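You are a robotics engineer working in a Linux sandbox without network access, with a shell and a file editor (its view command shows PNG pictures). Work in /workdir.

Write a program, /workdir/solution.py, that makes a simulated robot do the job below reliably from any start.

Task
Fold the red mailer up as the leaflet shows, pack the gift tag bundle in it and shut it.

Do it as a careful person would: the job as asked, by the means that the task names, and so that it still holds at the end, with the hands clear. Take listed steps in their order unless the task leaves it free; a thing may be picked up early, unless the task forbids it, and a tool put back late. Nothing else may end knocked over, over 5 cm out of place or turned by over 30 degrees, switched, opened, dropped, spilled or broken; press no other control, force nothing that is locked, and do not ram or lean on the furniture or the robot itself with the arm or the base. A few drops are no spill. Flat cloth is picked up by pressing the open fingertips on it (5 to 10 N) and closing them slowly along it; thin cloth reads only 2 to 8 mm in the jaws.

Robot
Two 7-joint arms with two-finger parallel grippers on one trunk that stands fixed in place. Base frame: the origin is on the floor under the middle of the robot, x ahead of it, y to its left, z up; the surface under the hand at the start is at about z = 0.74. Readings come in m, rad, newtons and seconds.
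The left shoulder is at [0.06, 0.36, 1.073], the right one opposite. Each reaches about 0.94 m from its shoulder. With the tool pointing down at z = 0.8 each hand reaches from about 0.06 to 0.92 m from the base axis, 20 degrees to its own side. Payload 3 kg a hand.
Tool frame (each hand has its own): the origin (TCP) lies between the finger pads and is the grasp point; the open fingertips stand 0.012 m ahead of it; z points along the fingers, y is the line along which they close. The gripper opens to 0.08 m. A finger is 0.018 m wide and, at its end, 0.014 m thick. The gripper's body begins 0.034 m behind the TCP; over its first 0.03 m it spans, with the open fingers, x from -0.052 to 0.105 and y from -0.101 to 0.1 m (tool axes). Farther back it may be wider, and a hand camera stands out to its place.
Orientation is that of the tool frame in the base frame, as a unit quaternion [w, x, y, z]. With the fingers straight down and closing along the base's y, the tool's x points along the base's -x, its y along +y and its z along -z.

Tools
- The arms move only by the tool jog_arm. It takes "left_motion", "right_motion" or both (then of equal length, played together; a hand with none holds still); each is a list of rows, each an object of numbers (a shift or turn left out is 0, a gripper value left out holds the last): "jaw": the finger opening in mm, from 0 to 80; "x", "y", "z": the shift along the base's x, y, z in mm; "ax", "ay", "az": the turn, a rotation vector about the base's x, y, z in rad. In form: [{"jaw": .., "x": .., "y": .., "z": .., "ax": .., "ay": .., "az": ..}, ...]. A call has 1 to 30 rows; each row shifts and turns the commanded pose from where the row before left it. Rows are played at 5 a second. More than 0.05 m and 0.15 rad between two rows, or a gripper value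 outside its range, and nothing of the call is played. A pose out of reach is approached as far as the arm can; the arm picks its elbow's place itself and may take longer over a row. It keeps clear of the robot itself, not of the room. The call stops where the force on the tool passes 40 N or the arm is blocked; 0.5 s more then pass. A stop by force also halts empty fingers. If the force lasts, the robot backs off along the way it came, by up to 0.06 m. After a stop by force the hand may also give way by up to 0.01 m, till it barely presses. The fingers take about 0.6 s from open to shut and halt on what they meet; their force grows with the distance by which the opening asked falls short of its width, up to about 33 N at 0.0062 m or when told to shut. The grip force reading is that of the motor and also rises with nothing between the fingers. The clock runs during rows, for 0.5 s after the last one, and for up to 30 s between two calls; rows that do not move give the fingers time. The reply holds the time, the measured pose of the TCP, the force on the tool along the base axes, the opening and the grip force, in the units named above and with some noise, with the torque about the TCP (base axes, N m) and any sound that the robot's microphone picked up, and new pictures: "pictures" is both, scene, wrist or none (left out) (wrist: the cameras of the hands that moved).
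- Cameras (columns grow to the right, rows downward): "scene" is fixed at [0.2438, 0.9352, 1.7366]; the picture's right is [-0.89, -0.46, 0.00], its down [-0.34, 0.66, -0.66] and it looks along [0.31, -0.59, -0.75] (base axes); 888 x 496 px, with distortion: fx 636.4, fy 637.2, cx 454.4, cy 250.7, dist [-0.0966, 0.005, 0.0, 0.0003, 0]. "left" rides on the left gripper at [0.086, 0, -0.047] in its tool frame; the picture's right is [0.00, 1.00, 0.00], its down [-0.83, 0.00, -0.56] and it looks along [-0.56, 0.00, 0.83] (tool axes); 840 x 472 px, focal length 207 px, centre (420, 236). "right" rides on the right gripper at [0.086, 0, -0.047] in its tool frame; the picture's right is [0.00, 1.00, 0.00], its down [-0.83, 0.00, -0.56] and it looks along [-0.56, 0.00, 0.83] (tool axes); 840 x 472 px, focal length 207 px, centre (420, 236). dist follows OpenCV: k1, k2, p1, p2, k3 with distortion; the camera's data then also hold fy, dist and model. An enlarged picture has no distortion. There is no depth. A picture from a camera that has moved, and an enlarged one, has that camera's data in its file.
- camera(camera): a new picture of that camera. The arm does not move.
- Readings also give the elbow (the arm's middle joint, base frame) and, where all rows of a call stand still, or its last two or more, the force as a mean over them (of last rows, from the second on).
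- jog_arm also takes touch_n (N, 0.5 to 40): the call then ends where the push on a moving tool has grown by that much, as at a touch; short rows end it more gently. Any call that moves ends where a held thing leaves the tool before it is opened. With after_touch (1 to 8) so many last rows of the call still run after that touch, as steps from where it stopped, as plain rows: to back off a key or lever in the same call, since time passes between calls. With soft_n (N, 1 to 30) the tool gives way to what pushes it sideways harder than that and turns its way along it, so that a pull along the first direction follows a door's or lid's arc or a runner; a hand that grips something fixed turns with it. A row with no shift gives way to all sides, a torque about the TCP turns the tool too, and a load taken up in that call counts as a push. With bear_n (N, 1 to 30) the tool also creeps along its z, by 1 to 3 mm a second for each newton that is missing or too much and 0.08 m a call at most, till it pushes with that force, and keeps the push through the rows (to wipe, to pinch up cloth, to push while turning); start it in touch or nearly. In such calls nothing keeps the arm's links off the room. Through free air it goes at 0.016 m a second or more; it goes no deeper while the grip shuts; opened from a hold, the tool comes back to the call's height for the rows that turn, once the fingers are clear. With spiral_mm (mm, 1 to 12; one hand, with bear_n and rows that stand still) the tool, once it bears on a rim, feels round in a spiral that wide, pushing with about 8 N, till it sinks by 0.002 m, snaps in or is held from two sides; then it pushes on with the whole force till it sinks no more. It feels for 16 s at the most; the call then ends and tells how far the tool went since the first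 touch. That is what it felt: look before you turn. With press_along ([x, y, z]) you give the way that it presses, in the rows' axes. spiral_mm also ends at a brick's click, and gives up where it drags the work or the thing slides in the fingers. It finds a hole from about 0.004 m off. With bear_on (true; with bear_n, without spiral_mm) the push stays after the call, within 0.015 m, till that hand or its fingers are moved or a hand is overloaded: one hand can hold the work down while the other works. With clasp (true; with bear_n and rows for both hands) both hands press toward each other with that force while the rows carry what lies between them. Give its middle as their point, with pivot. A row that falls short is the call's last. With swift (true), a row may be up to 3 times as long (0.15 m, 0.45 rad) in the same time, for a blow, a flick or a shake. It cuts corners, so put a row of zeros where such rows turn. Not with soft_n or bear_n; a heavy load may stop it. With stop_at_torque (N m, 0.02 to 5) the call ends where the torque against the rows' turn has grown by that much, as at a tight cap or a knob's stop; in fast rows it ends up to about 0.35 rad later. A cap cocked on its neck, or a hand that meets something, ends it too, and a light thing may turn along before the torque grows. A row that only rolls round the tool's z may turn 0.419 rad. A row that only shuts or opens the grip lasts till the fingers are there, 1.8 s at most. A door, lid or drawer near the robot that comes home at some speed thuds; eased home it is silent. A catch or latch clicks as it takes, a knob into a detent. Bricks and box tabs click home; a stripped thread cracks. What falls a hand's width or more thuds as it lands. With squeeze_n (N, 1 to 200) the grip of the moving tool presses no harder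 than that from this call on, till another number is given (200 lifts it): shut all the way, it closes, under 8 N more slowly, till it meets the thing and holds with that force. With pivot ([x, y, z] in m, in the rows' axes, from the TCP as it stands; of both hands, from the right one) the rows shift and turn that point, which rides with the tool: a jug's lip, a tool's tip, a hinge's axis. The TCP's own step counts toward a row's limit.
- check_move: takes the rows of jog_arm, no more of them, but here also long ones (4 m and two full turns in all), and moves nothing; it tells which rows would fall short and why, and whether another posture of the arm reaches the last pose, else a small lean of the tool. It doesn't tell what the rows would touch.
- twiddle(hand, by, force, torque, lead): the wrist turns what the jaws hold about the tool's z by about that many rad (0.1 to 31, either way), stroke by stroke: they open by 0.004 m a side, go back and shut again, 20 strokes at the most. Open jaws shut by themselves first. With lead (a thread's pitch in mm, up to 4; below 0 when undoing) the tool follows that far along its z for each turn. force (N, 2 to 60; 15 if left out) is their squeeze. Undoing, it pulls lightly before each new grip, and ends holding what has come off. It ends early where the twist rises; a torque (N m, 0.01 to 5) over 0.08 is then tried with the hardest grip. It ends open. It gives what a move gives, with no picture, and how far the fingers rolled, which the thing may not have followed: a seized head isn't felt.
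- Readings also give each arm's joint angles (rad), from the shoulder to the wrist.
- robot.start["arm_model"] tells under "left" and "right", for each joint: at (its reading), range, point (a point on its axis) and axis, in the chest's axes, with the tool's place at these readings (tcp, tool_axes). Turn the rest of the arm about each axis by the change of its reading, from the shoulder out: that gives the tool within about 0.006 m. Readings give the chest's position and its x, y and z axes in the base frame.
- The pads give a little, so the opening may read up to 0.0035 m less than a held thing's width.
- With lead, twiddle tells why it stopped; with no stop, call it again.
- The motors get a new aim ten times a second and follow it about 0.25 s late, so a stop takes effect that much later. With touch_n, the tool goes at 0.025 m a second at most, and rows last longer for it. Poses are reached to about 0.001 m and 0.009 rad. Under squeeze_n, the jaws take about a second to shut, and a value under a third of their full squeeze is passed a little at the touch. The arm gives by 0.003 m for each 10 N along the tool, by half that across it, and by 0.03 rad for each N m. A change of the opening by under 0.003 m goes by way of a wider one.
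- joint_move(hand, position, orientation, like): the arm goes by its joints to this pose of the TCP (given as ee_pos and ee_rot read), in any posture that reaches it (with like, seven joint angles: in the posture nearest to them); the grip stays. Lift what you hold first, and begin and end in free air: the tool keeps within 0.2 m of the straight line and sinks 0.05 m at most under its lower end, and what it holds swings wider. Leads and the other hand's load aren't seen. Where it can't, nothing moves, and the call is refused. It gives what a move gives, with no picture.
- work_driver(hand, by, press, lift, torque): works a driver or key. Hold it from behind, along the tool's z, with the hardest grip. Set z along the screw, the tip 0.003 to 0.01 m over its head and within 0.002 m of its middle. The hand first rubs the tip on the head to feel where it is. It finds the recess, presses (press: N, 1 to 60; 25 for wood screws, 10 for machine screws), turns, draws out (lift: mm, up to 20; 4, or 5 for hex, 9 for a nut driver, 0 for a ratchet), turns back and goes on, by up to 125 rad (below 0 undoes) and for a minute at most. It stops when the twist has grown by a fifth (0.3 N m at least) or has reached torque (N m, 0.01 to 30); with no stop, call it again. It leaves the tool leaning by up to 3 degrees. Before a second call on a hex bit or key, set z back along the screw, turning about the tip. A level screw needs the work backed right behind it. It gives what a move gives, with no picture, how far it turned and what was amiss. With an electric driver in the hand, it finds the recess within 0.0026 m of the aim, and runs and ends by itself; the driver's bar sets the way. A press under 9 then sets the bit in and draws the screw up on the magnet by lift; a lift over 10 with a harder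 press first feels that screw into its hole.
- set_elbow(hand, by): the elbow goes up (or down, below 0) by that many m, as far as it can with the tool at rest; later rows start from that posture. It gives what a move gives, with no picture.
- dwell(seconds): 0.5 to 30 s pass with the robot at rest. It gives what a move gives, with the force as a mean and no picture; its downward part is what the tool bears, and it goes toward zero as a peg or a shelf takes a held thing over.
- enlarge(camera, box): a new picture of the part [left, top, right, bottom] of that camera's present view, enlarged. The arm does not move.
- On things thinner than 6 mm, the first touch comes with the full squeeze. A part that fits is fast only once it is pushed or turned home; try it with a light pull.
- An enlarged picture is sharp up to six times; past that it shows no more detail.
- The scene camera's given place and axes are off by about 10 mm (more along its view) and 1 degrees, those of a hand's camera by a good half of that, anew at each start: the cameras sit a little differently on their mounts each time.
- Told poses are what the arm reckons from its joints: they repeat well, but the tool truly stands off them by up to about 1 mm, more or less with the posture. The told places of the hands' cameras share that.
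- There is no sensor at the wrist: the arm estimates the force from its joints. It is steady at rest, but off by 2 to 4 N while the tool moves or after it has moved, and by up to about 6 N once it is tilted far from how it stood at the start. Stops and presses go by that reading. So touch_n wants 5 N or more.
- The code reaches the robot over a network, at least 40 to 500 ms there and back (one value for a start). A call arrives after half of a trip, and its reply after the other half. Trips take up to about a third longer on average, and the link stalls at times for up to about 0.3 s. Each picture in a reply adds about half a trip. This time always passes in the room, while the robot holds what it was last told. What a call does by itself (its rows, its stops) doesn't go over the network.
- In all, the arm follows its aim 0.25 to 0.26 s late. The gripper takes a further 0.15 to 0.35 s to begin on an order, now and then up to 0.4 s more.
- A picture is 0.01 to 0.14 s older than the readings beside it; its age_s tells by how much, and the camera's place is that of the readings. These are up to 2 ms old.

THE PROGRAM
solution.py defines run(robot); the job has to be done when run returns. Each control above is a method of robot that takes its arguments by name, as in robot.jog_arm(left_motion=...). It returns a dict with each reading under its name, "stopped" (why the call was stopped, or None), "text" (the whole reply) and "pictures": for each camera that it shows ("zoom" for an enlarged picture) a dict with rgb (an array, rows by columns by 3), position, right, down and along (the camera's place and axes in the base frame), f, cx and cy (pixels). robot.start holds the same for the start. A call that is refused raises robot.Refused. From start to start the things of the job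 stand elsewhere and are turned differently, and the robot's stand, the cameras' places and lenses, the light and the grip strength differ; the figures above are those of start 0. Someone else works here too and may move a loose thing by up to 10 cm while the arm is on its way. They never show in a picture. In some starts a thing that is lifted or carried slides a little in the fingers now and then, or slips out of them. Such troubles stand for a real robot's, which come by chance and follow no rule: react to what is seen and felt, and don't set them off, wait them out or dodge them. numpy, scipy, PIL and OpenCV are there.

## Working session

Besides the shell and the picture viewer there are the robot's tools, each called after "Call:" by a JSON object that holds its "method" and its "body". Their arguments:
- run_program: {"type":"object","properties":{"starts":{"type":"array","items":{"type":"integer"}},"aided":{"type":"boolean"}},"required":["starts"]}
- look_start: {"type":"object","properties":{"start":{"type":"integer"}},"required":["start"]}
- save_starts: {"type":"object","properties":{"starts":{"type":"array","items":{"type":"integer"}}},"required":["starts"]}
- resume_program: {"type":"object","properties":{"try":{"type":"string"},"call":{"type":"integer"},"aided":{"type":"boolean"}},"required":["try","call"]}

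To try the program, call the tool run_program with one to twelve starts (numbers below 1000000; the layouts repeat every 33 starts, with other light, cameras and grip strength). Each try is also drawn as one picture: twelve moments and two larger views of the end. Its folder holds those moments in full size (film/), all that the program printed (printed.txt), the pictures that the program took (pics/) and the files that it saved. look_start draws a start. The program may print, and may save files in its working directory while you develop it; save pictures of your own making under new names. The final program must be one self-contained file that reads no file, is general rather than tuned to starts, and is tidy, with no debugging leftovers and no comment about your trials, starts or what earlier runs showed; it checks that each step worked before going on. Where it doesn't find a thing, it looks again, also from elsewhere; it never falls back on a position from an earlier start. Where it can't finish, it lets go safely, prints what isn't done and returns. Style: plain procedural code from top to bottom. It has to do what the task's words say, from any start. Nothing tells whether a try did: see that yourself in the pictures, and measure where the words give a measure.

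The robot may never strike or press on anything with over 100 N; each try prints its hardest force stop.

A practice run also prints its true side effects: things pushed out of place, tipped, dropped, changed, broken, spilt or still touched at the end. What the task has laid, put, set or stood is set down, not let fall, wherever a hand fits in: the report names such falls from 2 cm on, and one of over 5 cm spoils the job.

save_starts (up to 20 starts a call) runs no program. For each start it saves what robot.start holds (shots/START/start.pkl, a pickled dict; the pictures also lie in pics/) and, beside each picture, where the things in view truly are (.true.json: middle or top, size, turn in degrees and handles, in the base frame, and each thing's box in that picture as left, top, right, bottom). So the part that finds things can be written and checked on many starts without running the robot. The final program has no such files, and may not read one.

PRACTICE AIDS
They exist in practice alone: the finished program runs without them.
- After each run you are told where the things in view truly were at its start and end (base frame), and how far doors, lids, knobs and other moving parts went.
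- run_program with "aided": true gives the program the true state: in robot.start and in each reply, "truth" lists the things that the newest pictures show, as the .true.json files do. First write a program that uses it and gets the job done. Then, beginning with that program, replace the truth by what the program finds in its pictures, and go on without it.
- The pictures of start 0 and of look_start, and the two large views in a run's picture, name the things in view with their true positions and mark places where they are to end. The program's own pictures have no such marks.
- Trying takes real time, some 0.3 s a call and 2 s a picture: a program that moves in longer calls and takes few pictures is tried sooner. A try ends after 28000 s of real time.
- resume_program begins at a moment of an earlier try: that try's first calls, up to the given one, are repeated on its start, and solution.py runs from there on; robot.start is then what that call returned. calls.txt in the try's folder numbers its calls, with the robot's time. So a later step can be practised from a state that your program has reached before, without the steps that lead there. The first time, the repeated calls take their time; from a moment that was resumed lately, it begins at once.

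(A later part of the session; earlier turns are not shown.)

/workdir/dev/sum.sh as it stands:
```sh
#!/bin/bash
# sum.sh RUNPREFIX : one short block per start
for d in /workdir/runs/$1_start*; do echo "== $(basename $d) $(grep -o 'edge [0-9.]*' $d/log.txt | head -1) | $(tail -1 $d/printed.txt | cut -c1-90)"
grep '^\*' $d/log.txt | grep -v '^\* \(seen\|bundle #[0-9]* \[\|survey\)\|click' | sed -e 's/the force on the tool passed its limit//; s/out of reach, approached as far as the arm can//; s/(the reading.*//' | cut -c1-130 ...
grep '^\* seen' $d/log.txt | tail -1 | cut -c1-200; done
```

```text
truly, at the end (base frame, m): red mailer middle [0.612, 0.013, 0.741], turned 0.0 degrees; gift tag bundle middle [0.613, 0.014, 0.753], turned -89.0 degrees; red mailer inside top [0.612, 0.017, 0.742], turned 0.0 degrees; reindeer hind leg middle [0.652, -0.49, 0.754], turned -90.0 degrees; reindeer foreleg middle [0.652, -0.547, 0.754], turned -90.0 degrees; ribbed rest middle [0.652, -0.575, 0.746], turned 0.0 degrees; reindeer hind leg middle [0.652, -0.604, 0.754], turned -90.0 degrees; red mailer front wall middle [0.612, -0.041, 0.766], turned to 89.2 degrees (shut 90.0, open 0.0); red mailer tuck flap middle [0.612, -0.039, 0.765], turned to 88.5 degrees (shut 90.0, open 0.0); red mailer right front ear middle [0.696, -0.018, 0.765], turned to 89.5 degrees (shut 90.0, open 0.0); brush tree middle [0.662, 0.835, 0.78], turned -90.0 degrees; red mailer left front ear middle [0.528, -0.018, 0.765], turned to 89.5 degrees (shut 90.0, open 0.0); red mailer lid middle [0.612, 0.013, 0.789], turned to 91.0 degrees (shut 90.0, open 0.0); red mailer right wall top middle [0.696, 0.013, 0.791], turned to 89.2 degrees (shut 90.0, open 0.0); brush tree middle [0.747, 0.825, 0.78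], turned -90.0 degrees; lamp post middle [0.567, 0.855, 0.778], turned -90.0 degrees
truly, parts that move: red mailer left inner wall turns from 90 (shut) to 0 (open) degrees: 0 at the start, 0 to 106.4 on the way, 88.6 at the end; red mailer left back ear turns from 90 (shut) to 0 (open) degrees: 0 at the start, -25.5 to 151.4 on the way, 89.5 at the end; red mailer left wall top turns from 90 (shut) to 0 (open) degrees: 0 at the start, 0 to 93.9 on the way, 90.6 at the end; red mailer right front ear turns from 90 (shut) to 0 (open) degrees: -0 at the start, -69.6 to 161 on the way, 89.5 at the end; red mailer left outer wall turns from 90 (shut) to 0 (open) degrees: -0 at the start, -0 to 90.5 on the way, 89.5 at the end; red mailer left lid wing turns from 90 (shut) to 0 (open) degrees: 0 at the start, 0 to 172 on the way, 100.8 at the end; red mailer right inner wall turns from 90 (shut) to 0 (open) degrees: 0 at the start, 0 to 109.2 on the way, 90 at the end; red mailer right wall top turns from 90 (shut) to 0 (open) degrees: 0 at the start, 0 to 100.8 on the way, 89.2 at the end
The mailer is folded, packed and shut.

start 47: the program ran to its end; ended at 674 s after 309 calls; force stops 0; side effects: none; picture: runs/060_start47/film.png
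truly, at the start (base frame, m): red mailer middle [0.534, 0.185, 0.741], turned -87.0 degrees; gift tag bundle middle [0.668, -0.098, 0.751], turned -52.0 degrees; red mailer inside top [0.538, 0.185, 0.742], turned -87.0 degrees; red mailer left inner wall middle [0.526, 0.35, 0.741], turned to 0.0 degrees (shut 90.0, open 0.0); red mailer right inner wall middle [0.542, 0.02, 0.741], turned to 0.0 degrees (shut 90.0, open 0.0); red mailer left wall top middle [0.527, 0.323, 0.741], turned to 0.0 degrees (shut 90.0, open 0.0); red mailer right wall top middle [0.541, 0.047, 0.741], turned to 0.0 degrees (shut 90.0, open 0.0); red mailer right back ear middle [0.616, 0.083, 0.741], turned to 0.0 degrees (shut 90.0, open 0.0); red mailer left outer wall middle [0.528, 0.296, 0.741], turned to -0.0 degrees (shut 90.0, open 0.0); red mailer right lid wing middle [0.697, 0.097, 0.741], turned to 0.0 degrees (shut 90.0, open 0.0); red mailer left back ear middle [0.606, 0.295, 0.741], turned to 0.0 degrees (shut 90.0, open 0.0); red mailer right outer wall middle [0.54, 0.074, 0.741], turned to -0.0 degrees (shut 90.0, open 0.0); red mailer left front ear middle [0.452, 0.288, 0.741], turned to -0.0 degrees (shut 90.0, open 0.0); red mailer left lid wing middle [0.687, 0.289, 0.741], turned to 0.0 degrees (shut 90.0, open 0.0); red mailer right front ear middle [0.463, 0.075, 0.741], turned to -0.0 degrees (shut 90.0, open 0.0); red mailer back wall middle [0.613, 0.189, 0.741], turned to -0.0 degrees (shut 90.0, open 0.0)
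truly, at the end (base frame, m): red mailer middle [0.56, 0.012, 0.741], turned 0.0 degrees; gift tag bundle middle [0.559, 0.014, 0.753], turned 91.0 degrees; red mailer inside top [0.56, 0.016, 0.742], turned 0.0 degrees; reindeer hind leg middle [0.602, -0.489, 0.754], turned -90.0 degrees; reindeer foreleg middle [0.602, -0.547, 0.754], turned -90.0 degrees; ribbed rest middle [0.602, -0.575, 0.746], turned 0.0 degrees; red mailer front wall middle [0.56, -0.042, 0.766], turned to 89.5 degrees (shut 90.0, open 0.0); red mailer tuck flap middle [0.56, -0.04, 0.765], turned to 88.2 degrees (shut 90.0, open 0.0); red mailer right front ear middle [0.644, -0.018, 0.765], turned to 89.5 degrees (shut 90.0, open 0.0); brush tree middle [0.612, 0.835, 0.78], turned -90.0 degrees; brush tree middle [0.697, 0.825, 0.78], turned -90.0 degrees; red mailer right wall top middle [0.644, 0.012, 0.791], turned to 88.3 degrees (shut 90.0, open 0.0); red mailer lid middle [0.56, 0.012, 0.789], turned to 91.3 degrees (shut 90.0, open 0.0); red mailer right lid wing middle [0.634, 0.011, 0.771], turned to 99.1 degrees (shut 90.0, open 0.0); red mailer right inner wall middle [0.641, 0.012, 0.767], turned to 90.9 degrees (shut 90.0, open 0.0); red mailer right outer wall middle [0.646, 0.012, 0.766], turned to 89.5 degrees (shut 90.0, open 0.0)
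truly, parts that move: red mailer left inner wall turns from 90 (shut) to 0 (open) degrees: 0 at the start, 0 to 114.9 on the way, 92.1 at the end; red mailer right inner wall turns from 90 (shut) to 0 (open) degrees: 0 at the start, -0.1 to 109 on the way, 90.9 at the end; red mailer left wall top turns from 90 (shut) to 0 (open) degrees: 0 at the start, 0 to 88.7 on the way, 87.1 at the end; red mailer right wall top turns from 90 (shut) to 0 (open) degrees: 0 at the start, 0 to 95.7 on the way, 88.3 at the end; red mailer right back ear turns from 90 (shut) to 0 (open) degrees: 0 at the start, -11.1 to 151.6 on the way, 89.5 at the end; red mailer left outer wall turns from 90 (shut) to 0 (open) degrees: -0 at the start, -0 to 90.5 on the way, 89.5 at the end; red mailer right lid wing turns from 90 (shut) to 0 (open) degrees: 0 at the start, -0.6 to 172 on the way, 99.1 at the end; red mailer left back ear turns from 90 (shut) to 0 (open) degrees: 0 at the start, -28.1 to 148.9 on the way, 89.5 at the end
The mailer is folded, packed and shut.

start 49: the program ran to its end; ended at 753 s after 314 calls; force stops 1, the hardest at 40 N; side effects: none; picture: runs/060_start49/film.png
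truly, at the start (base frame, m): red mailer middle [0.598, 0.052, 0.741], turned -79.0 degrees; gift tag bundle middle [0.737, -0.147, 0.751], turned 112.0 degrees; red mailer inside top [0.602, 0.052, 0.742], turned -79.0 degrees; red mailer right front ear middle [0.543, -0.068, 0.741], turned to -0.0 degrees (shut 90.0, open 0.0); red mailer right inner wall middle [0.63, -0.11, 0.741], turned to 0.0 degrees (shut 90.0, open 0.0); red mailer right wall top middle [0.624, -0.084, 0.741], turned to 0.0 degrees (shut 90.0, open 0.0); red mailer right outer wall middle [0.619, -0.057, 0.741], turned to -0.0 degrees (shut 90.0, open 0.0); red mailer left inner wall middle [0.567, 0.214, 0.741], turned to 0.0 degrees (shut 90.0, open 0.0); red mailer left wall top middle [0.572, 0.187, 0.741], turned to 0.0 degrees (shut 90.0, open 0.0); red mailer left back ear middle [0.653, 0.171, 0.741], turned to 0.0 degrees (shut 90.0, open 0.0); red mailer left outer wall middle [0.577, 0.161, 0.741], turned to -0.0 degrees (shut 90.0, open 0.0); red mailer right back ear middle [0.694, -0.038, 0.741], turned to 0.0 degrees (shut 90.0, open 0.0); red mailer left lid wing middle [0.735, 0.176, 0.741], turned to 0.0 degrees (shut 90.0, open 0.0); red mailer front wall middle [0.521, 0.037, 0.741], turned to -0.0 degrees (shut 90.0, open 0.0); red mailer left front ear middle [0.502, 0.142, 0.741], turned to -0.0 degrees (shut 90.0, open 0.0); red mailer back wall middle [0.675, 0.067, 0.741], turned to -0.0 degrees (shut 90.0, open 0.0)
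truly, at the end (base frame, m): red mailer middle [0.663, 0.012, 0.741], turned 0.0 degrees; gift tag bundle middle [0.664, 0.014, 0.753], turned -90.0 degrees; red mailer inside top [0.663, 0.016, 0.742], turned 0.0 degrees; reindeer hind leg middle [0.702, -0.54, 0.754], turned -90.0 degrees; lamp post middle [0.617, 0.805, 0.778], turned -90.0 degrees; brush tree middle [0.712, 0.785, 0.78], turned -90.0 degrees; reindeer foreleg middle [0.702, -0.597, 0.754], turned -90.0 degrees; red mailer front wall middle [0.663, -0.041, 0.766], turned to 89.6 degrees (shut 90.0, open 0.0); red mailer tuck flap middle [0.663, -0.039, 0.765], turned to 88.0 degrees (shut 90.0, open 0.0); red mailer left front ear middle [0.579, -0.018, 0.765], turned to 89.5 degrees (shut 90.0, open 0.0); brush tree middle [0.797, 0.775, 0.78], turned -90.0 degrees; ribbed rest middle [0.702, -0.625, 0.746], turned 0.0 degrees; red mailer lid middle [0.663, 0.013, 0.789], turned to 91.4 degrees (shut 90.0, open 0.0); red mailer left wall top middle [0.579, 0.013, 0.791], turned to 87.8 degrees (shut 90.0, open 0.0); red mailer right front ear middle [0.746, -0.019, 0.765], turned to 89.5 degrees (shut 90.0, open 0.0); reindeer hind leg middle [0.702, -0.654, 0.754], turned -90.0 degrees
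truly, parts that move: red mailer right front ear turns from 90 (shut) to 0 (open) degrees: -0 at the start, -63.3 to 161.2 on the way, 89.5 at the end; red mailer right inner wall turns from 90 (shut) to 0 (open) degrees: 0 at the start, 0 to 106.7 on the way, 90.7 at the end; red mailer right wall top turns from 90 (shut) to 0 (open) degrees: 0 at the start, 0 to 97.6 on the way, 88.5 at the end; red mailer right outer wall turns from 90 (shut) to 0 (open) degrees: -0 at the start, -0 to 90.4 on the way, 89.5 at the end; red mailer left inner wall turns from 90 (shut) to 0 (open) degrees: 0 at the start, -0.1 to 109.9 on the way, 91.4 at the end; red mailer left wall top turns from 90 (shut) to 0 (open) degrees: 0 at the start, 0 to 92.3 on the way, 87.8 at the end; red mailer left back ear turns from 90 (shut) to 0 (open) degrees: 0 at the start, -27.6 to 148.8 on the way, 89.5 at the end; red mailer left outer wall turns from 90 (shut) to 0 (open) degrees: -0 at the start, -0 to 90.5 on the way, 89.5 at the end
The mailer is folded, packed and shut.

start 50: the program ran to its end; ended at 761 s after 322 calls; force stops 0; side effects: none; picture: runs/060_start50/film.png
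truly, at the start (base frame, m): red mailer middle [0.654, 0.069, 0.741], turned -44.0 degrees; gift tag bundle middle [0.831, -0.132, 0.751], turned -99.0 degrees; red mailer inside top [0.657, 0.072, 0.742], turned -44.0 degrees; red mailer left inner wall middle [0.535, 0.183, 0.741], turned to 0.0 degrees (shut 90.0, open 0.0); red mailer left wall top middle [0.554, 0.165, 0.741], turned to 0.0 degrees (shut 90.0, open 0.0); red mailer left back ear middle [0.631, 0.198, 0.741], turned to 0.0 degrees (shut 90.0, open 0.0); red mailer left outer wall middle [0.574, 0.146, 0.741], turned to -0.0 degrees (shut 90.0, open 0.0); red mailer left lid wing middle [0.695, 0.249, 0.741], turned to 0.0 degrees (shut 90.0, open 0.0); red mailer left front ear middle [0.524, 0.087, 0.741], turned to -0.0 degrees (shut 90.0, open 0.0); red mailer right front ear middle [0.677, -0.061, 0.741], turned to -0.0 degrees (shut 90.0, open 0.0); red mailer front wall middle [0.6, 0.012, 0.741], turned to 0.0 degrees (shut 90.0, open 0.0); red mailer back wall middle [0.709, 0.125, 0.741], turned to -0.0 degrees (shut 90.0, open 0.0); red mailer lid middle [0.762, 0.181, 0.741], turned to -0.0 degrees (shut 90.0, open 0.0); red mailer tuck flap middle [0.814, 0.234, 0.741], turned to -0.0 degrees (shut 90.0, open 0.0); red mailer right outer wall middle [0.734, -0.008, 0.741], turned to -0.0 degrees (shut 90.0, open 0.0); red mailer right wall top middle [0.754, -0.027, 0.741], turned to 0.0 degrees (shut 90.0, open 0.0)
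truly, at the end (base frame, m): red mailer middle [0.609, 0.012, 0.741], turned 0.0 degrees; gift tag bundle middle [0.609, 0.014, 0.753], turned -89.0 degrees; red mailer inside top [0.609, 0.016, 0.742], turned 0.0 degrees; reindeer hind leg middle [0.652, -0.54, 0.754], turned -90.0 degrees; brush tree middle [0.662, 0.785, 0.78], turned -90.0 degrees; reindeer foreleg middle [0.652, -0.597, 0.754], turned -90.0 degrees; lamp post middle [0.567, 0.805, 0.778], turned -90.0 degrees; red mailer front wall middle [0.609, -0.041, 0.766], turned to 89.5 degrees (shut 90.0, open 0.0); brush tree middle [0.747, 0.775, 0.78], turned -90.0 degrees; red mailer tuck flap middle [0.609, -0.039, 0.765], turned to 88.1 degrees (shut 90.0, open 0.0); ribbed rest middle [0.652, -0.625, 0.746], turned 0.0 degrees; red mailer right front ear middle [0.693, -0.018, 0.765], turned to 89.5 degrees (shut 90.0, open 0.0); red mailer left front ear middle [0.526, -0.018, 0.765], turned to 89.5 degrees (shut 90.0, open 0.0); reindeer hind leg middle [0.652, -0.654, 0.754], turned -90.0 degrees; red mailer lid middle [0.609, 0.013, 0.789], turned to 91.3 degrees (shut 90.0, open 0.0); red mailer right wall top middle [0.693, 0.013, 0.791], turned to 89.6 degrees (shut 90.0, open 0.0)
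truly, parts that move: red mailer left inner wall turns from 90 (shut) to 0 (open) degrees: 0 at the start, 0 to 102.7 on the way, 92.2 at the end; red mailer left wall top turns from 90 (shut) to 0 (open) degrees: 0 at the start, -0.2 to 89.1 on the way, 87 at the end; red mailer left back ear turns from 90 (shut) to 0 (open) degrees: 0 at the start, -27.5 to 149.5 on the way, 89.5 at the end; red mailer left outer wall turns from 90 (shut) to 0 (open) degrees: -0 at the start, -0 to 90.5 on the way, 89.5 at the end; red mailer left lid wing turns from 90 (shut) to 0 (open) degrees: 0 at the start, -0.1 to 172 on the way, 100.2 at the end; red mailer left front ear turns from 90 (shut) to 0 (open) degrees: -0 at the start, -70.5 to 159.4 on the way, 89.5 at the end; red mailer right front ear turns from 90 (shut) to 0 (open) degrees: -0 at the start, -69.2 to 160.1 on the way, 89.5 at the end; red mailer front wall turns from 90 (shut) to 0 (open) degrees: 0 at the start, 0 to 160.8 on the way, 89.5 at the end
The mailer is folded, packed and shut.

start 52: the program ran to its end; ended at 811 s after 338 calls; force stops 0; side effects: none; picture: runs/060_start52/film.png
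truly, at the start (base frame, m): red mailer middle [0.594, 0.008, 0.741], turned -14.0 degrees; gift tag bundle middle [0.626, -0.174, 0.751], turned -8.0 degrees; red mailer inside top [0.595, 0.012, 0.742], turned -14.0 degrees; red mailer left lid wing middle [0.541, 0.184, 0.741], turned to 0.0 degrees (shut 90.0, open 0.0); red mailer left back ear middle [0.51, 0.109, 0.741], turned to 0.0 degrees (shut 90.0, open 0.0); red mailer lid middle [0.633, 0.159, 0.741], turned to -0.0 degrees (shut 90.0, open 0.0); red mailer left outer wall middle [0.487, 0.035, 0.741], turned to -0.0 degrees (shut 90.0, open 0.0); red mailer left wall top middle [0.46, 0.042, 0.741], turned to 0.0 degrees (shut 90.0, open 0.0); red mailer back wall middle [0.614, 0.084, 0.741], turned to -0.0 degrees (shut 90.0, open 0.0); red mailer left inner wall middle [0.434, 0.049, 0.741], turned to 0.0 degrees (shut 90.0, open 0.0); red mailer tuck flap middle [0.652, 0.231, 0.741], turned to -0.0 degrees (shut 90.0, open 0.0); red mailer front wall middle [0.575, -0.068, 0.741], turned to 0.0 degrees (shut 90.0, open 0.0); red mailer left front ear middle [0.472, -0.04, 0.741], turned to -0.0 degrees (shut 90.0, open 0.0); red mailer right front ear middle [0.678, -0.093, 0.741], turned to -0.0 degrees (shut 90.0, open 0.0); red mailer right lid wing middle [0.726, 0.137, 0.741], turned to 0.0 degrees (shut 90.0, open 0.0); red mailer right back ear middle [0.717, 0.056, 0.741], turned to 0.0 degrees (shut 90.0, open 0.0)
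truly, at the end (base frame, m): red mailer middle [0.56, 0.009, 0.741], turned 0.0 degrees; gift tag bundle middle [0.562, 0.011, 0.753], turned 90.0 degrees; red mailer inside top [0.56, 0.013, 0.742], turned 0.0 degrees; brush tree middle [0.612, 0.685, 0.78], turned -90.0 degrees; brush tree middle [0.697, 0.675, 0.78], turned -90.0 degrees; lamp post middle [0.517, 0.705, 0.778], turned -90.0 degrees; red mailer front wall middle [0.56, -0.045, 0.766], turned to 89.3 degrees (shut 90.0, open 0.0); red mailer tuck flap middle [0.56, -0.043, 0.765], turned to 88.4 degrees (shut 90.0, open 0.0); little snowman middle [0.497, 0.795, 0.77], turned -90.0 degrees; red mailer right front ear middle [0.644, -0.022, 0.765], turned to 89.5 degrees (shut 90.0, open 0.0); reindeer hind leg middle [0.602, -0.64, 0.754], turned -90.0 degrees; red mailer right wall top middle [0.644, 0.008, 0.791], turned to 89.2 degrees (shut 90.0, open 0.0); red mailer lid middle [0.56, 0.009, 0.789], turned to 91.1 degrees (shut 90.0, open 0.0); red mailer right lid wing middle [0.634, 0.007, 0.771], turned to 100.5 degrees (shut 90.0, open 0.0); red mailer right inner wall middle [0.641, 0.009, 0.767], turned to 90.0 degrees (shut 90.0, open 0.0); red mailer right outer wall middle [0.646, 0.008, 0.766], turned to 89.5 degrees (shut 90.0, open 0.0)
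truly, parts that move: red mailer left lid wing turns from 90 (shut) to 0 (open) degrees: 0 at the start, 0 to 172 on the way, 100.4 at the end; red mailer left back ear turns from 90 (shut) to 0 (open) degrees: 0 at the start, -28.4 to 152.2 on the way, 89.5 at the end; red mailer lid turns from 90 (shut) to 0 (open) degrees: -0 at the start, -36.2 to 91.1 on the way, 91.1 at the end; red mailer left outer wall turns from 90 (shut) to 0 (open) degrees: -0 at the start, -0 to 90.6 on the way, 89.5 at the end; red mailer left wall top turns from 90 (shut) to 0 (open) degrees: 0 at the start, -0.1 to 103.1 on the way, 88.8 at the end; red mailer back wall turns from 90 (shut) to 0 (open) degrees: -0 at the start, -0.1 to 153.2 on the way, 91.1 at the end; red mailer left inner wall turns from 90 (shut) to 0 (open) degrees: 0 at the start, -0.1 to 107.1 on the way, 90.3 at the end; red mailer tuck flap turns from 90 (shut) to 0 (open) degrees: -0 at the start, -1 to 115.4 on the way, 88.4 at the end
The mailer is folded, packed and shut.

start 53: the program ran to its end; ended at 703 s after 324 calls; force stops 0; side effects: none; picture: runs/060_start53/film.png
truly, at the start (base frame, m): red mailer middle [0.618, -0.087, 0.741], turned -16.0 degrees; gift tag bundle middle [0.629, -0.283, 0.751], turned -47.0 degrees; red mailer inside top [0.619, -0.083, 0.742], turned -16.0 degrees; red mailer left back ear middle [0.537, 0.017, 0.741], turned to 0.0 degrees (shut 90.0, open 0.0); red mailer left lid wing middle [0.57, 0.092, 0.741], turned to 0.0 degrees (shut 90.0, open 0.0); reindeer hind leg middle [0.602, -0.59, 0.754], turned -90.0 degrees; red mailer left inner wall middle [0.459, -0.04, 0.741], turned to 0.0 degrees (shut 90.0, open 0.0);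 red mailer left wall top middle [0.485, -0.048, 0.741], turned to 0.0 degrees (shut 90.0, open 0.0); red mailer left outer wall middle [0.511, -0.055, 0.741], turned to -0.0 degrees (shut 90.0, open 0.0); red mailer front wall middle [0.596, -0.162, 0.741], turned to 0.0 degrees (shut 90.0, open 0.0); red mailer right front ear middle [0.698, -0.191, 0.741], turned to -0.0 degrees (shut 90.0, open 0.0); red mailer back wall middle [0.64, -0.011, 0.741], turned to -0.0 degrees (shut 90.0, open 0.0); red mailer lid middle [0.662, 0.063, 0.741], turned to -0.0 degrees (shut 90.0, open 0.0); reindeer foreleg middle [0.602, -0.647, 0.754], turned -90.0 degrees; red mailer left front ear middle [0.494, -0.131, 0.741], turned to -0.0 degrees (shut 90.0, open 0.0); red mailer tuck flap middle [0.683, 0.134, 0.741], turned to -0.0 degrees (shut 90.0, open 0.0)
truly, at the end (base frame, m): red mailer middle [0.567, 0.014, 0.741], turned 0.0 degrees; gift tag bundle middle [0.565, 0.017, 0.753], turned 89.0 degrees; red mailer inside top [0.567, 0.018, 0.742], turned 0.0 degrees; brush tree middle [0.612, 0.735, 0.78], turned -90.0 degrees; brush tree middle [0.697, 0.725, 0.78], turned -90.0 degrees; lamp post middle [0.517, 0.755, 0.778], turned -90.0 degrees; reindeer hind leg middle [0.602, -0.59, 0.754], turned -90.0 degrees; red mailer front wall middle [0.567, -0.039, 0.766], turned to 89.1 degrees (shut 90.0, open 0.0); red mailer tuck flap middle [0.567, -0.037, 0.765], turned to 88.6 degrees (shut 90.0, open 0.0); red mailer right front ear middle [0.65, -0.017, 0.765], turned to 89.5 degrees (shut 90.0, open 0.0); reindeer foreleg middle [0.602, -0.647, 0.754], turned -90.0 degrees; red mailer right wall top middle [0.651, 0.014, 0.791], turned to 87.5 degrees (shut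 90.0, open 0.0); red mailer lid middle [0.567, 0.014, 0.789], turned to 90.9 degrees (shut 90.0, open 0.0); red mailer right lid wing middle [0.641, 0.012, 0.771], turned to 99.9 degrees (shut 90.0, open 0.0); red mailer right inner wall middle [0.648, 0.014, 0.767], turned to 91.7 degrees (shut 90.0, open 0.0); red mailer right outer wall middle [0.653, 0.014, 0.766], turned to 89.5 degrees (shut 90.0, open 0.0)
truly, parts that move: red mailer left back ear turns from 90 (shut) to 0 (open) degrees: 0 at the start, -27.7 to 149 on the way, 89.5 at the end; red mailer left lid wing turns from 90 (shut) to 0 (open) degrees: 0 at the start, 0 to 172 on the way, 100 at the end; red mailer left inner wall turns from 90 (shut) to 0 (open) degrees: 0 at the start, 0 to 108.4 on the way, 90.9 at the end; red mailer left wall top turns from 90 (shut) to 0 (open) degrees: 0 at the start, 0 to 88.5 on the way, 88.2 at the end; red mailer left outer wall turns from 90 (shut) to 0 (open) degrees: -0 at the start, -0 to 90.5 on the way, 89.5 at the end; red mailer front wall turns from 90 (shut) to 0 (open) degrees: 0 at the start, 0 to 161 on the way, 89.1 at the end; red mailer right front ear turns from 90 (shut) to 0 (open) degrees: -0 at the start, -70.2 to 162.6 on the way, 89.5 at the end; red mailer back wall turns from 90 (shut) to 0 (open) degrees: -0 at the start, -0.1 to 153 on the way, 91.3 at the end
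The mailer is folded, packed and shut.

start 54: the program ran to its end; ended at 732 s after 338 calls; force stops 0; side effects: none; picture: runs/060_start54/film.png
truly, at the start (base frame, m): red mailer middle [0.689, 0.185, 0.741], turned -30.0 degrees; gift tag bundle middle [0.765, -0.018, 0.751], turned 25.0 degrees; red mailer inside top [0.691, 0.188, 0.742], turned -30.0 degrees; red mailer left inner wall middle [0.545, 0.266, 0.741], turned to 0.0 degrees (shut 90.0, open 0.0); red mailer left wall top middle [0.569, 0.253, 0.741], turned to 0.0 degrees (shut 90.0, open 0.0); red mailer left outer wall middle [0.592, 0.24, 0.741], turned to -0.0 degrees (shut 90.0, open 0.0); red mailer left front ear middle [0.558, 0.171, 0.741], turned to -0.0 degrees (shut 90.0, open 0.0); red mailer left back ear middle [0.634, 0.304, 0.741], turned to 0.0 degrees (shut 90.0, open 0.0); reindeer hind leg middle [0.652, -0.44, 0.754], turned -90.0 degrees; red mailer right front ear middle [0.743, 0.065, 0.741], turned to -0.0 degrees (shut 90.0, open 0.0); red mailer left lid wing middle [0.684, 0.369, 0.741], turned to 0.0 degrees (shut 90.0, open 0.0); red mailer front wall middle [0.65, 0.117, 0.741], turned to 0.0 degrees (shut 90.0, open 0.0); red mailer back wall middle [0.728, 0.253, 0.741], turned to -0.0 degrees (shut 90.0, open 0.0); reindeer foreleg middle [0.652, -0.497, 0.754], turned -90.0 degrees; red mailer lid middle [0.766, 0.32, 0.741], turned to -0.0 degrees (shut 90.0, open 0.0); red mailer right outer wall middle [0.785, 0.13, 0.741], turned to -0.0 degrees (shut 90.0, open 0.0)
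truly, at the end (base frame, m): red mailer middle [0.613, 0.013, 0.741], turned 1.0 degrees; gift tag bundle middle [0.613, 0.014, 0.753], turned 92.0 degrees; red mailer inside top [0.613, 0.017, 0.742], turned 1.0 degrees; reindeer hind leg middle [0.652, -0.44, 0.754], turned -90.0 degrees; reindeer foreleg middle [0.652, -0.497, 0.754], turned -90.0 degrees; ribbed rest middle [0.652, -0.525, 0.746], turned 0.0 degrees; reindeer hind leg middle [0.652, -0.554, 0.754], turned -90.0 degrees; red mailer front wall middle [0.614, -0.041, 0.766], turned to 89.5 degrees (shut 90.0, open 0.0); reindeer foreleg middle [0.652, -0.611, 0.754], turned -90.0 degrees; red mailer tuck flap middle [0.614, -0.039, 0.765], turned to 88.2 degrees (shut 90.0, open 0.0); red mailer right front ear middle [0.697, -0.016, 0.765], turned to 89.5 degrees (shut 90.0, open 0.0); red mailer left front ear middle [0.53, -0.019, 0.765], turned to 89.5 degrees (shut 90.0, open 0.0); red mailer lid middle [0.613, 0.013, 0.789], turned to 91.3 degrees (shut 90.0, open 0.0); red mailer right wall top middle [0.697, 0.014, 0.791], turned to 88.7 degrees (shut 90.0, open 0.0); red mailer left wall top middle [0.529, 0.011, 0.791], turned to 88.7 degrees (shut 90.0, open 0.0); red mailer right lid wing middle [0.687, 0.013, 0.771], turned to 99.6 degrees (shut 90.0, open 0.0)
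truly, parts that move: red mailer left inner wall turns from 90 (shut) to 0 (open) degrees: 0 at the start, 0 to 110.2 on the way, 90.5 at the end; red mailer left wall top turns from 90 (shut) to 0 (open) degrees: 0 at the start, 0 to 91.1 on the way, 88.7 at the end; red mailer left outer wall turns from 90 (shut) to 0 (open) degrees: -0 at the start, -0 to 90.5 on the way, 89.5 at the end; red mailer left front ear turns from 90 (shut) to 0 (open) degrees: -0 at the start, -65.6 to 160.1 on the way, 89.5 at the end; red mailer left back ear turns from 90 (shut) to 0 (open) degrees: 0 at the start, -25.1 to 150.1 on the way, 89.5 at the end; red mailer right front ear turns from 90 (shut) to 0 (open) degrees: -0 at the start, -65.6 to 159.8 on the way, 89.5 at the end; red mailer left lid wing turns from 90 (shut) to 0 (open) degrees: 0 at the start, 0 to 172 on the way, 102.4 at the end; red mailer front wall turns from 90 (shut) to 0 (open) degrees: 0 at the start, -0.2 to 159.5 on the way, 89.5 at the end
The mailer is folded, packed and shut.
```

```bash
cd /workdir && bash dev/sum.sh 060 10 | cut -c1-150; grep -c '^\* seen' runs/060_*/log.txt | tr '\n' ' '; echo; for d in runs/059_* runs/060_*; do grep -h '^\* seen' $d/log.txt | grep -o ' sh[0-9.]*' | sort | head -1 | tr '\n' ' '; done; echo; ls *.png dev/*.png 2>/dev/null | head -30; grep -l zoom runs/*/calls.txt 2>/dev/null | head -3; ls runs/00*/pics | grep -i zoom | head
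```

```text
== 060_start34 edge 398.2 | The mailer is folded, packed and shut.
* STOPPED stopped in row 2 (right hand): the held thing left the tool; the commanded pose is now the [-0.00 0.69 0.45 2.04 0.78 0.
* seen #307 t=665 [564.7 14.5 -1.5] sh0.97 err[-0.7 -1.5 0.5] back=92 lid=89 flap=78 | fwa=90 l=91 rfe=90 riwa=92 rlwi=99 rowa=90 rwat=88 tf=88
== 060_start39 edge 450.1 | The mailer is folded, packed and shut.
* seen #352 t=740 [613.1 11.8 -2.9] sh0.84 err[1.9 -0.7 0.9] back=92 lid=88 flap=76 | fwa=89 l=91 lfe=90 rfe=90 rlwi=100 rwat=89 tf=88
== 060_start40 edge 497.2 | The mailer is folded, packed and shut.
* STOPPED stopped in row 5 (right hand):  at 40 N 
* BLOCKED fold_ears
* seen #328 t=838 [658.7 8.9 -0.0] sh0.89 err[1.3 0.1 0.0] back=91 lid=88 flap=76 | fwa=90 l=92 lfe=90 liwa=89 llwi=101 lwat=90 rfe=90 tf=88
== 060_start42 edge 397.7 | The mailer is folded, packed and shut.
* STOPPED stopped in row 5 (left hand):  at 40 N 
* STOPPED stopped in row 2 (right hand): the held thing left the tool; the commanded pose is now the [0.02 0.67 0.45 2.08 0.90 0.3
* seen #337 t=808 [560.2 6.0 0.3] sh0.88 err[1.8 0.0 -0.3] back=91 lid=88 flap=90 | fwa=89 l=91 rfe=90 rlwi=102 rwat=89 tf=88
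== 060_start43 edge 446.4 | The mailer is folded, packed and shut.
* STOPPED stopped in row 3 (right hand): the force on the tool changed by as much as was asked; the  [-0.15 0.19 -0.13 2.10 0.03 0
* BLOCKED move_bundle
* bundle #28 None true [503 -245 751 0]
* STOPPED stopped in row 7 (left hand):  at 40 N 
* BLOCKED close_side
* STOPPED stopped in row 2 (left hand): the held thing left the tool; the commanded pose is now the  [0.56 0.71 -0.12 1.90 0.16 0.
* STOPPED stopped in row 2 (right hand): the held thing left the tool; the commanded pose is now the [0.02 0.67 0.44 2.08 0.87 0.3
* seen #369 t=828 [609.4 10.7 -0.1] sh0.91 err[2.6 -0.7 0.1] back=92 lid=88 flap=74 | fwa=89 l=91 lfe=90 lwat=88 rfe=90 riwa=91 rlwi=100 rwat=88 tf=88
== 060_start45 edge 448.7 | The mailer is folded, packed and shut.
* STOPPED stopped in row 2 (right hand): the held thing left the tool; the commanded pose is now the [0.01 0.68 0.45 2.07 0.85 0.3
* seen #310 t=745 [611.8 13.0 0.0] sh0.88 err[0.2 0.0 -0.0] back=91 lid=88 flap=218 | fwa=89 l=91 lfe=90 rfe=90 rwat=89 tf=88
== 060_start47 edge 396.9 | The mailer is folded, packed and shut.
* seen #309 t=674 [559.2 12.6 0.1] sh0.93 err[0.8 -0.6 -0.1] back=90 lid=89 flap=78 | fwa=90 l=91 rfe=90 rlwi=99 rwat=88 tf=88
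== 060_start49 edge 496.3 | The mailer is folded, packed and shut.
* STOPPED stopped in row 1 (left hand):  at 40 N 
* BLOCKED fold_wing
* seen #314 t=753 [661.3 12.2 -0.5] sh0.97 err[1.7 -0.2 0.5] back=91 lid=89 flap=89 | fwa=90 l=91 lfe=90 lwat=88 rfe=90 tf=88
== 060_start50 edge 446.6 | The mailer is folded, packed and shut.
* STOPPED stopped in row 2 (right hand): the held thing left the tool; the commanded pose is now the [0.00 0.68 0.45 2.08 0.86 0.3
* seen #322 t=761 [607.6 13.4 0.1] sh0.87 err[1.4 -1.4 -0.1] back=91 lid=89 flap=89 | fwa=90 l=91 lfe=90 rfe=90 rwat=90 tf=88
== 060_start52 edge 397.7 | The mailer is folded, packed and shut.
* STOPPED stopped in row 2 (right hand): the held thing left the tool; the commanded pose is now the [-0.23 0.18 -0.05 2.10 0.02 0
* bundle #29 None true [625 -171 751 -8]
* seen #338 t=811 [558.9 9.5 -0.2] sh0.93 err[1.1 -0.5 0.2] back=91 lid=88 flap=76 | fwa=89 l=91 rfe=90 riwa=90 rlwi=100 rowa=90 rwat=89 tf=88
== 060_start53 edge 398.3 | The mailer is folded, packed and shut.
* seen #324 t=702 [566.8 15.8 -0.9] sh0.95 err[0.2 -1.8 0.9] back=91 lid=88 flap=78 | fwa=89 l=91 rfe=90 riwa=92 rlwi=100 rowa=90 rwat=88 tf=89
== 060_start54 edge 447.1 | The mailer is folded, packed and shut.
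* seen #338 t=732 [612.2 11.8 1.5] sh0.87 err[0.8 1.1 -0.5] back=90 lid=89 flap=90 | fwa=90 l=91 lfe=90 lwat=89 rfe=90 rlwi=100 rwat=89 tf=88
runs/060_start34/log.txt:15 runs/060_start39/log.txt:17 runs/060_start40/log.txt:17 runs/060_start42/log.txt:16 runs/060_start43/log.txt:17 runs/060_start45/log.txt:15 runs/060_start47/log.txt:15 runs/060_start49/log.txt:16 runs/060_start50/log.txt:15 runs/060_start52/log.txt:15 runs/060_start53/log.txt:15 runs/060_start54/log.txt:16 
 sh0.70  sh0.69  sh0.75  sh0.72  sh0.71  sh0.72  sh0.80  sh0.70  sh0.62  sh0.71  sh0.71  sh0.66  sh0.76  sh0.72  sh0.71  sh0.72  sh0.67  sh0.67  sh0.70  sh0.72 
001_zoom.json
001_zoom.png
002_zoom.json
002_zoom.png
003_zoom.json
003_zoom.png
004_zoom.json
004_zoom.png
005_zoom.json
005_zoom.png
```

```bash
cd /workdir && f() { grep -n -B$3 -A$4 "$2" runs/060_start$1/log.txt | cut -c1-200; echo ......; }; f 43 'BLOCKED move_bundle' 9 12; f 43 'BLOCKED close_side' 8 2; f 52 'bundle #29' 14 12; f 40 'BLOCKED fold_ears' 7 2; f 49 'BLOCKED fold_wing' 7 2; ls runs/00*/pics/*zoom.png | head
```

```text
5-  move_bundle:8 #15 t=26 R[105.6 -177.4 9.2] f[0 1 -0] |  [0 1 1] y-0 t0
6-  move_bundle:9 #16 t=28 R[104.9 -177.5 9.0] f[-2 -1 1] w48.7 |  [0 1 1] y-0 t0
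7-  move_bundle:14 #19 t=33 R[-187.9 -213.9 20.1] f[-1 1 -0] w48.4 |  [0 1 1] y-0 t0
8-  move_bundle:15 #20 t=34 R[-187.1 -214.2 14.8] f[1 0 1] w48.4 |  [0 1 1] y-0 t0
9-* STOPPED stopped in row 3 (right hand): the force on the tool changed by as much as was asked; the  [-0.15 0.19 -0.13 2.10 0.03 0.85 -1.09] [0.21 0.42 0.02 2.52 -0.17 0.13 0.39]
10-  back_out:6 #21 t=36 R[-188.3 -214.0 14.8] f[0 -0 -1] w48.4 |  [0 1 1] y-0 t0
11-  back_out:7 #22 t=38 R[-188.3 -214.0 14.8] f[1 0 -2] w48.4 |  [0 1 1] y-0 t0
12-  back_out:6 #23 t=40 R[-188.2 -214.0 14.8] f[1 0 -1] |  [0 1 1] y-0 t0
13-  back_out:7 #24 t=42 R[-191.1 -213.5 64.9] f[1 1 -1] |  [0 1 1] y-0 t0
14:* BLOCKED move_bundle
15-* bundle #28 None true [503 -245 751 0]
16-* bundle #30 [503.0 -244.0 0.0] true [503 -245 751 0]
17-* seen #33 t=56 [666.0 -9.3 7.1] sh1.00 err[1.0 0.2 -0.1]  | 
18-  slide_blank:10 #35 t=61 L[-155.6 77.3 6.0] f[-0 1 3] w0.0 R[154.1 -76.6 11.4] f[0 0 -1] w0.0 |  [1 0 1] y-0 t0
19-  slide_blank:11 #36 t=63 L[-155.5 77.6 0.3] f[-2 0 4] R[154.1 -76.6 4.2] f[2 1 -0] w0.0 |  [1 0 1] y-0 t0
20-* STOPPED stopped in row 7 (left hand): the force on the tool passed its limit at 40 N (the readings [0.48 0.59 0.11 2.20 -0.18 0.36 0.74] [0.50 1.19 -0.18 1.15 -0.03 0.43 0.49]
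21-  slide_blank:11 #37 t=64 L[-155.5 77.6 0.2] f[-1 0 8] R[154.9 -77.5 4.1] f[1 4 0] w0.0 |  [1 0 1] y-0 t0
22-  slide_blank:17 #38 t=66 L[-155.7 78.4 1.2] f[-1 1 2] R[154.8 -78.2 5.8] f[1 0 -1] w0.0 |  [1 0 1] y-0 t0
23-  slide_blank:17 #39 t=66 L[-153.8 75.6 1.0] f[-1 1 2] R[152.5 -75.0 5.3] f[1 0 -1] w0.0 |  [1 0 1] y-0 t0
24-  slide_blank:17 #40 t=67 L[-149.4 71.5 1.1] f[-1 1 2] R[148.4 -71.4 4.6] f[1 0 -2] w0.0 |  [1 0 1] y-0 t0
25-  slide_blank:17 #41 t=68 L[-145.8 67.9 1.3] f[-1 1 3] R[145.2 -67.6 4.6] f[2 0 -1] w0.0 |  [1 0 1] y-0 t0
26-  slide_blank:17 #42 t=70 L[-144.8 93.9 0.8] f[0 -1 0] R[132.1 -62.7 5.9] f[3 -1 2] w0.0 |  [-5 6 1] y-1 t0
......
117-  roll_side_wall:14 #189 t=437 L[-76.3 -12.0 10.5] f[1 -0 1] R[52.7 -54.3 26.7] f[1 1 5] w2.0 | bwa=87 fwa=90 lbe=76 lfe=95 lowa=4 rbe=77 rfe=68 riwa=1 rowa=3 rwat=1 [-8 -1 1] y-0 t0
118-  roll_side_wall:14 #190 t=438 L[-79.2 -12.2 11.5] f[0 -1 1] R[52.8 -54.3 26.7] f[1 2 6] w2.0 | bwa=87 fwa=90 lbe=76 lfe=95 lowa=4 rbe=77 rfe=68 riwa=1 rowa=3 rwat=1 [-8 -1 1] y-0 t0
119-  roll_side_wall:14 #191 t=440 L[-83.0 -12.6 12.7] f[-0 -1 1] R[52.8 -54.3 26.7] f[0 1 6] w2.0 | bwa=87 fwa=90 lbe=76 lfe=95 lowa=4 rbe=77 rfe=68 riwa=1 rowa=3 rwat=1 [-8 -1 1] y-0 t0
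120-  roll_side_wall:14 #192 t=442 L[-89.1 -11.6 13.6] f[-7 -0 2] w1.7 R[54.7 -53.9 26.6] f[4 1 6] w2.0 | bwa=87 fwa=90 lbe=76 lfe=91 lowa=4 rbe=77 rfe=68 riwa=1 rowa=3 rwat=1 [-6 -0 1] y-0 t0
121-  back_out:6 #193 t=444 L[-85.8 -12.5 13.7] f[-0 -1 2] w1.7 R[52.7 -55.1 23.6] f[1 3 -0] | bwa=87 fwa=90 lbe=76 lfe=92 lowa=4 rbe=77 rfe=68 riwa=1 rowa=3 rwat=1 [-4 1 1] y2 t0
122-  back_out:7 #194 t=445 L[-85.8 -12.5 13.7] f[-0 -1 2] w1.7 R[80.5 -55.0 65.7] f[-1 1 -2] | bwa=87 fwa=90 lbe=76 lfe=92 lowa=4 rbe=77 rfe=68 riwa=1 rowa=3 rwat=1 [-4 1 1] y2 t0
123-  back_out:6 #195 t=448 L[-85.7 -12.5 13.7] f[-0 -1 2] R[80.3 -55.0 65.5] f[-0 2 -0] | bwa=87 fwa=90 lbe=76 lfe=82 lowa=4 rbe=77 rfe=68 riwa=1 rowa=3 rwat=1 [-4 1 1] y2 t0
124-  back_out:7 #196 t=450 L[-85.6 -12.5 63.4] f[0 1 3] R[80.3 -54.9 65.4] f[0 2 -1] | bwa=87 fwa=90 l=-4 lbe=76 lfe=82 lowa=4 rbe=77 rfe=68 rowa=3 rwat=1 [-4 1 1] y2 t0
125:* BLOCKED close_side
126-* seen #202 t=466 [637.3 14.9 -90.2] sh0.85 err[-1.1 -0.3 0.2] front=91 back=88 lid=-6 flap=2 fe+=71 be+=75 fe-=70 be-=75 | fwa=90 l=-4 rbe=77 rfe=68 riwa=1 rlwi=-1 rowa=3 rwat=1
127-  pinch_front_wall:6 #204 t=473 R[51.7 -53.8 27.4] f[1 0 0] | bwa=87 fwa=90 l=-4 lbe=76 lfe=82 lowa=4 rbe=77 rfe=68 riwa=1 rlwi=-1 rowa=3 rwat=1 [-1 -0 1] y0 t0
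......
1-* survey edge 397.7 mount [3.2 -8.0 1.0 0.1 -0.0 -0.1] #10 t=18 [593.9 7.4 -14.1] sh1.00 err[-0.1 0.6 0.1]  | 
2-* bundle #12 [626.5 -173.3 -7.1] true [626 -174 751 -8]
3-* bundle #14 [627.1 -174.3 -8.1] true [626 -174 751 -8]
4-  move_bundle:7 #15 t=29 R[76.7 -167.4 35.6] f[-0 -1 1] |  [-0 1 1] y0 t0
5-  move_bundle:8 #16 t=30 R[76.2 -167.7 9.9] f[-0 -1 -0] |  [-0 1 1] y0 t0
6-  move_bundle:9 #17 t=33 R[76.1 -167.6 10.0] f[0 -1 0] w48.6 |  [-0 1 1] y0 t0
7-  travel:5 #19 t=36 R[70.7 -171.8 34.1] f[-0 -1 2] |  [-0 1 1] y0 t0
8-* STOPPED stopped in row 2 (right hand): the held thing left the tool; the commanded pose is now the [-0.23 0.18 -0.05 2.10 0.02 0.85 -1.08] [0.27 0.58 0.05 2.09 -0.14 0.42 0.57]
9-  move_bundle:14 #21 t=40 R[-69.6 -277.6 19.8] f[-1 -1 0] |  [-0 1 1] y0 t0
10-  move_bundle:15 #22 t=41 R[-70.1 -277.3 8.9] f[-1 -1 0] |  [-0 1 1] y0 t0
11-  move_bundle:16 #23 t=43 R[-70.3 -277.5 8.8] f[-1 -1 1] |  [-0 1 1] y0 t0
12-  move_bundle:17 #24 t=45 R[-70.0 -277.8 110.0] f[-1 -1 -0] |  [-0 1 1] y0 t0
13:* bundle #29 None true [625 -171 751 -8]
14-* bundle #31 [626.2 -171.0 -7.1] true [625 -171 751 -8]
15-* bundle #33 [624.9 -171.8 -8.1] true [625 -171 751 -8]
16-  move_bundle:7 #34 t=61 R[73.3 -165.3 34.3] f[0 -1 1] |  [-0 1 1] y0 t0
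17-  move_bundle:8 #35 t=63 R[73.7 -166.0 9.2] f[-0 0 -0] |  [-0 1 1] y0 t0
18-  move_bundle:9 #36 t=66 R[73.6 -166.0 9.2] f[-0 1 -0] w48.6 |  [-0 1 1] y0 t0
19-  move_bundle:14 #39 t=71 R[-70.8 -277.3 20.0] f[1 -1 -0] w48.6 |  [-0 1 1] y0 t0
20-  move_bundle:15 #40 t=72 R[-70.9 -277.5 9.2] f[-1 0 1] w48.6 |  [-0 1 1] y0 t0
21-  move_bundle:16 #41 t=74 R[-71.0 -277.5 9.2] f[-1 -0 0] |  [-0 1 1] y0 t0
22-  move_bundle:17 #42 t=76 R[-71.1 -277.4 109.3] f[-1 -1 0] |  [-0 1 1] y0 t0
23-* bundle #47 [458.0 -244.0 0.0] true [458 -244 751 1]
24-* seen #51 t=92 [594.1 7.5 -14.1] sh1.00 err[-0.2 0.4 0.1]  | 
25-  slide_blank:10 #53 t=97 L[-157.4 79.5 5.8] f[-1 1 0] w0.0 R[157.2 -78.6 5.8] f[-0 -0 1] w0.0 |  [-0 0 1] y0 t0
......
65-  pinch_front_wall:7 #120 t=310 L[-53.4 -54.0 26.2] f[1 1 0] w1.9 | bwa=82 fwa=90 l=-12 lbe=-10 lfe=-33 rbe=-10 rfe=-33 [-0 -1 1] y-0 t0
66-  fold_ears:11 #122 t=316 L[-53.6 -54.2 26.7] f[1 -0 0] w1.9 R[120.6 -134.7 35.4] f[-0 -0 4] | bwa=80 fwa=90 l=-12 lbe=-10 lfe=-33 rfe=-32 [-1 -1 1] y-0 t0
67-* STOPPED stopped in row 5 (right hand): the force on the tool passed its limit at 40 N (the reading [0.00 0.68 0.46 2.08 0.83 0.34 -2.00] [0.40 0.45 0.08 2.31 1.30 0.44 -2.33]
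68-  back_out:6 #123 t=319 L[-53.5 -54.2 26.7] f[1 -0 0] w1.9 R[119.5 -134.8 34.5] f[0 1 -0] | bwa=80 fwa=90 l=-12 lbe=-10 lfe=-33 rfe=-33 [-1 -1 1] y-0 t0
69-  back_out:7 #124 t=321 L[-53.5 -54.2 26.6] f[1 0 1] w1.9 R[145.0 -135.3 78.6] f[-1 -0 -0] | bwa=80 fwa=90 l=-12 lbe=-10 lfe=-33 rfe=-33 [-1 -1 1] y-0 t0
70-  back_out:6 #125 t=323 L[-53.3 -54.2 26.8] f[1 1 0] R[144.9 -135.2 78.5] f[-1 -0 -0] | bwa=80 fwa=90 l=-12 lbe=-10 lfe=-33 rfe=-33 [-1 -1 1] y-0 t0
71-  back_out:7 #126 t=325 L[-80.3 -54.1 68.5] f[1 1 1] R[145.0 -135.1 78.4] f[-1 -0 -0] | bwa=80 fwa=90 l=-12 lbe=-10 lfe=-33 rfe=-33 [-1 -1 1] y-0 t0
72:* BLOCKED fold_ears
73-* seen #131 t=338 [639.2 17.0 -89.5] sh0.71 err[-1.0 -0.2 -0.5] front=90 back=83 lid=-17 flap=5 fe+=70 | l=-12 rbe=-10 rfe=-33
74-  pinch_front_wall:6 #133 t=347 L[-53.4 -53.9 26.8] f[-0 0 1] | bwa=80 fwa=90 l=-12 lbe=-10 lfe=-33 rbe=-10 rfe=-33 [-1 -0 1] y-1 t0
......
130-  pinch_front_wall:7 #221 t=534 L[-32.8 -53.9 31.6] f[-1 -0 0] w1.8 | bwa=85 fwa=90 l=-2 lbe=89 lfe=90 liwa=91 lowa=90 lwat=88 rbe=89 rfe=90 riwa=91 rowa=90 rwat=90 [-1 -0 1] y-0 t0
131-  fold_wing:11 #223 t=538 L[-32.9 -54.1 31.7] f[-0 -0 -1] w1.8 | bwa=85 fwa=90 l=-2 lbe=89 lfe=90 liwa=91 lowa=90 lwat=88 rbe=89 rfe=90 riwa=91 rowa=90 rwat=90 [-1 -1 1] y-0 t0
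132-* STOPPED stopped in row 1 (left hand): the force on the tool passed its limit at 40 N (the readings [0.27 0.65 0.24 1.98 -0.28 0.55 -0.88] [-0.37 0.80 0.61 1.51 0.81 1.00 -1.97]
133-  back_out:6 #224 t=540 L[-32.8 -54.2 31.7] f[-0 -1 -0] w1.8 | bwa=85 fwa=90 l=-2 lbe=89 lfe=90 liwa=91 lowa=90 lwat=88 rbe=89 rfe=90 riwa=91 rowa=90 rwat=90 [-1 -1 1] y-0 t0
134-  back_out:7 #225 t=542 L[-32.9 -54.2 31.7] f[-1 -0 -1] w1.8 | bwa=85 fwa=90 l=-2 lbe=89 lfe=90 liwa=91 lowa=90 lwat=88 rbe=89 rfe=90 riwa=91 rowa=90 rwat=90 [-1 -1 1] y-0 t0
135-  back_out:6 #226 t=544 L[-32.8 -54.2 31.7] f[-1 -0 -1] | bwa=85 fwa=90 l=-2 lbe=89 lfe=90 liwa=91 lowa=90 lwat=88 rbe=89 rfe=90 riwa=91 rowa=90 rwat=90 [-1 -1 1] y-0 t0
136-  back_out:7 #227 t=546 L[-32.8 -54.6 81.4] f[1 0 -2] | bwa=85 fwa=90 l=-2 lbe=89 lfe=90 liwa=91 lowa=90 lwat=88 rfe=90 riwa=91 rowa=90 rwat=90 [-1 -1 1] y-0 t0
137:* BLOCKED fold_wing
138-* seen #232 t=559 [638.6 25.5 -90.7] sh0.94 err[-0.5 -0.7 -0.3] back=87 lid=-4 flap=2 | rbe=89 rfe=90 riwa=91 rlwi=-1 rowa=90 rwat=90
139-  pinch_front_wall:6 #234 t=566 L[-32.0 -54.1 31.9] f[1 -0 -1] | bwa=85 fwa=90 l=-2 lbe=89 lfe=90 liwa=91 lowa=90 lwat=88 rbe=89 rfe=90 riwa=91 rowa=90 rwat=90 [-0 -1 1] y-0 t0
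......
runs/003_start0/pics/001_zoom.png
runs/003_start0/pics/002_zoom.png
runs/003_start0/pics/003_zoom.png
runs/003_start0/pics/004_zoom.png
runs/003_start0/pics/005_zoom.png
runs/003_start0/pics/007_zoom.png
runs/003_start0/pics/008_zoom.png
runs/004_start27/pics/005_zoom.png
runs/004_start27/pics/009_zoom.png
runs/004_start27/pics/012_zoom.png
```

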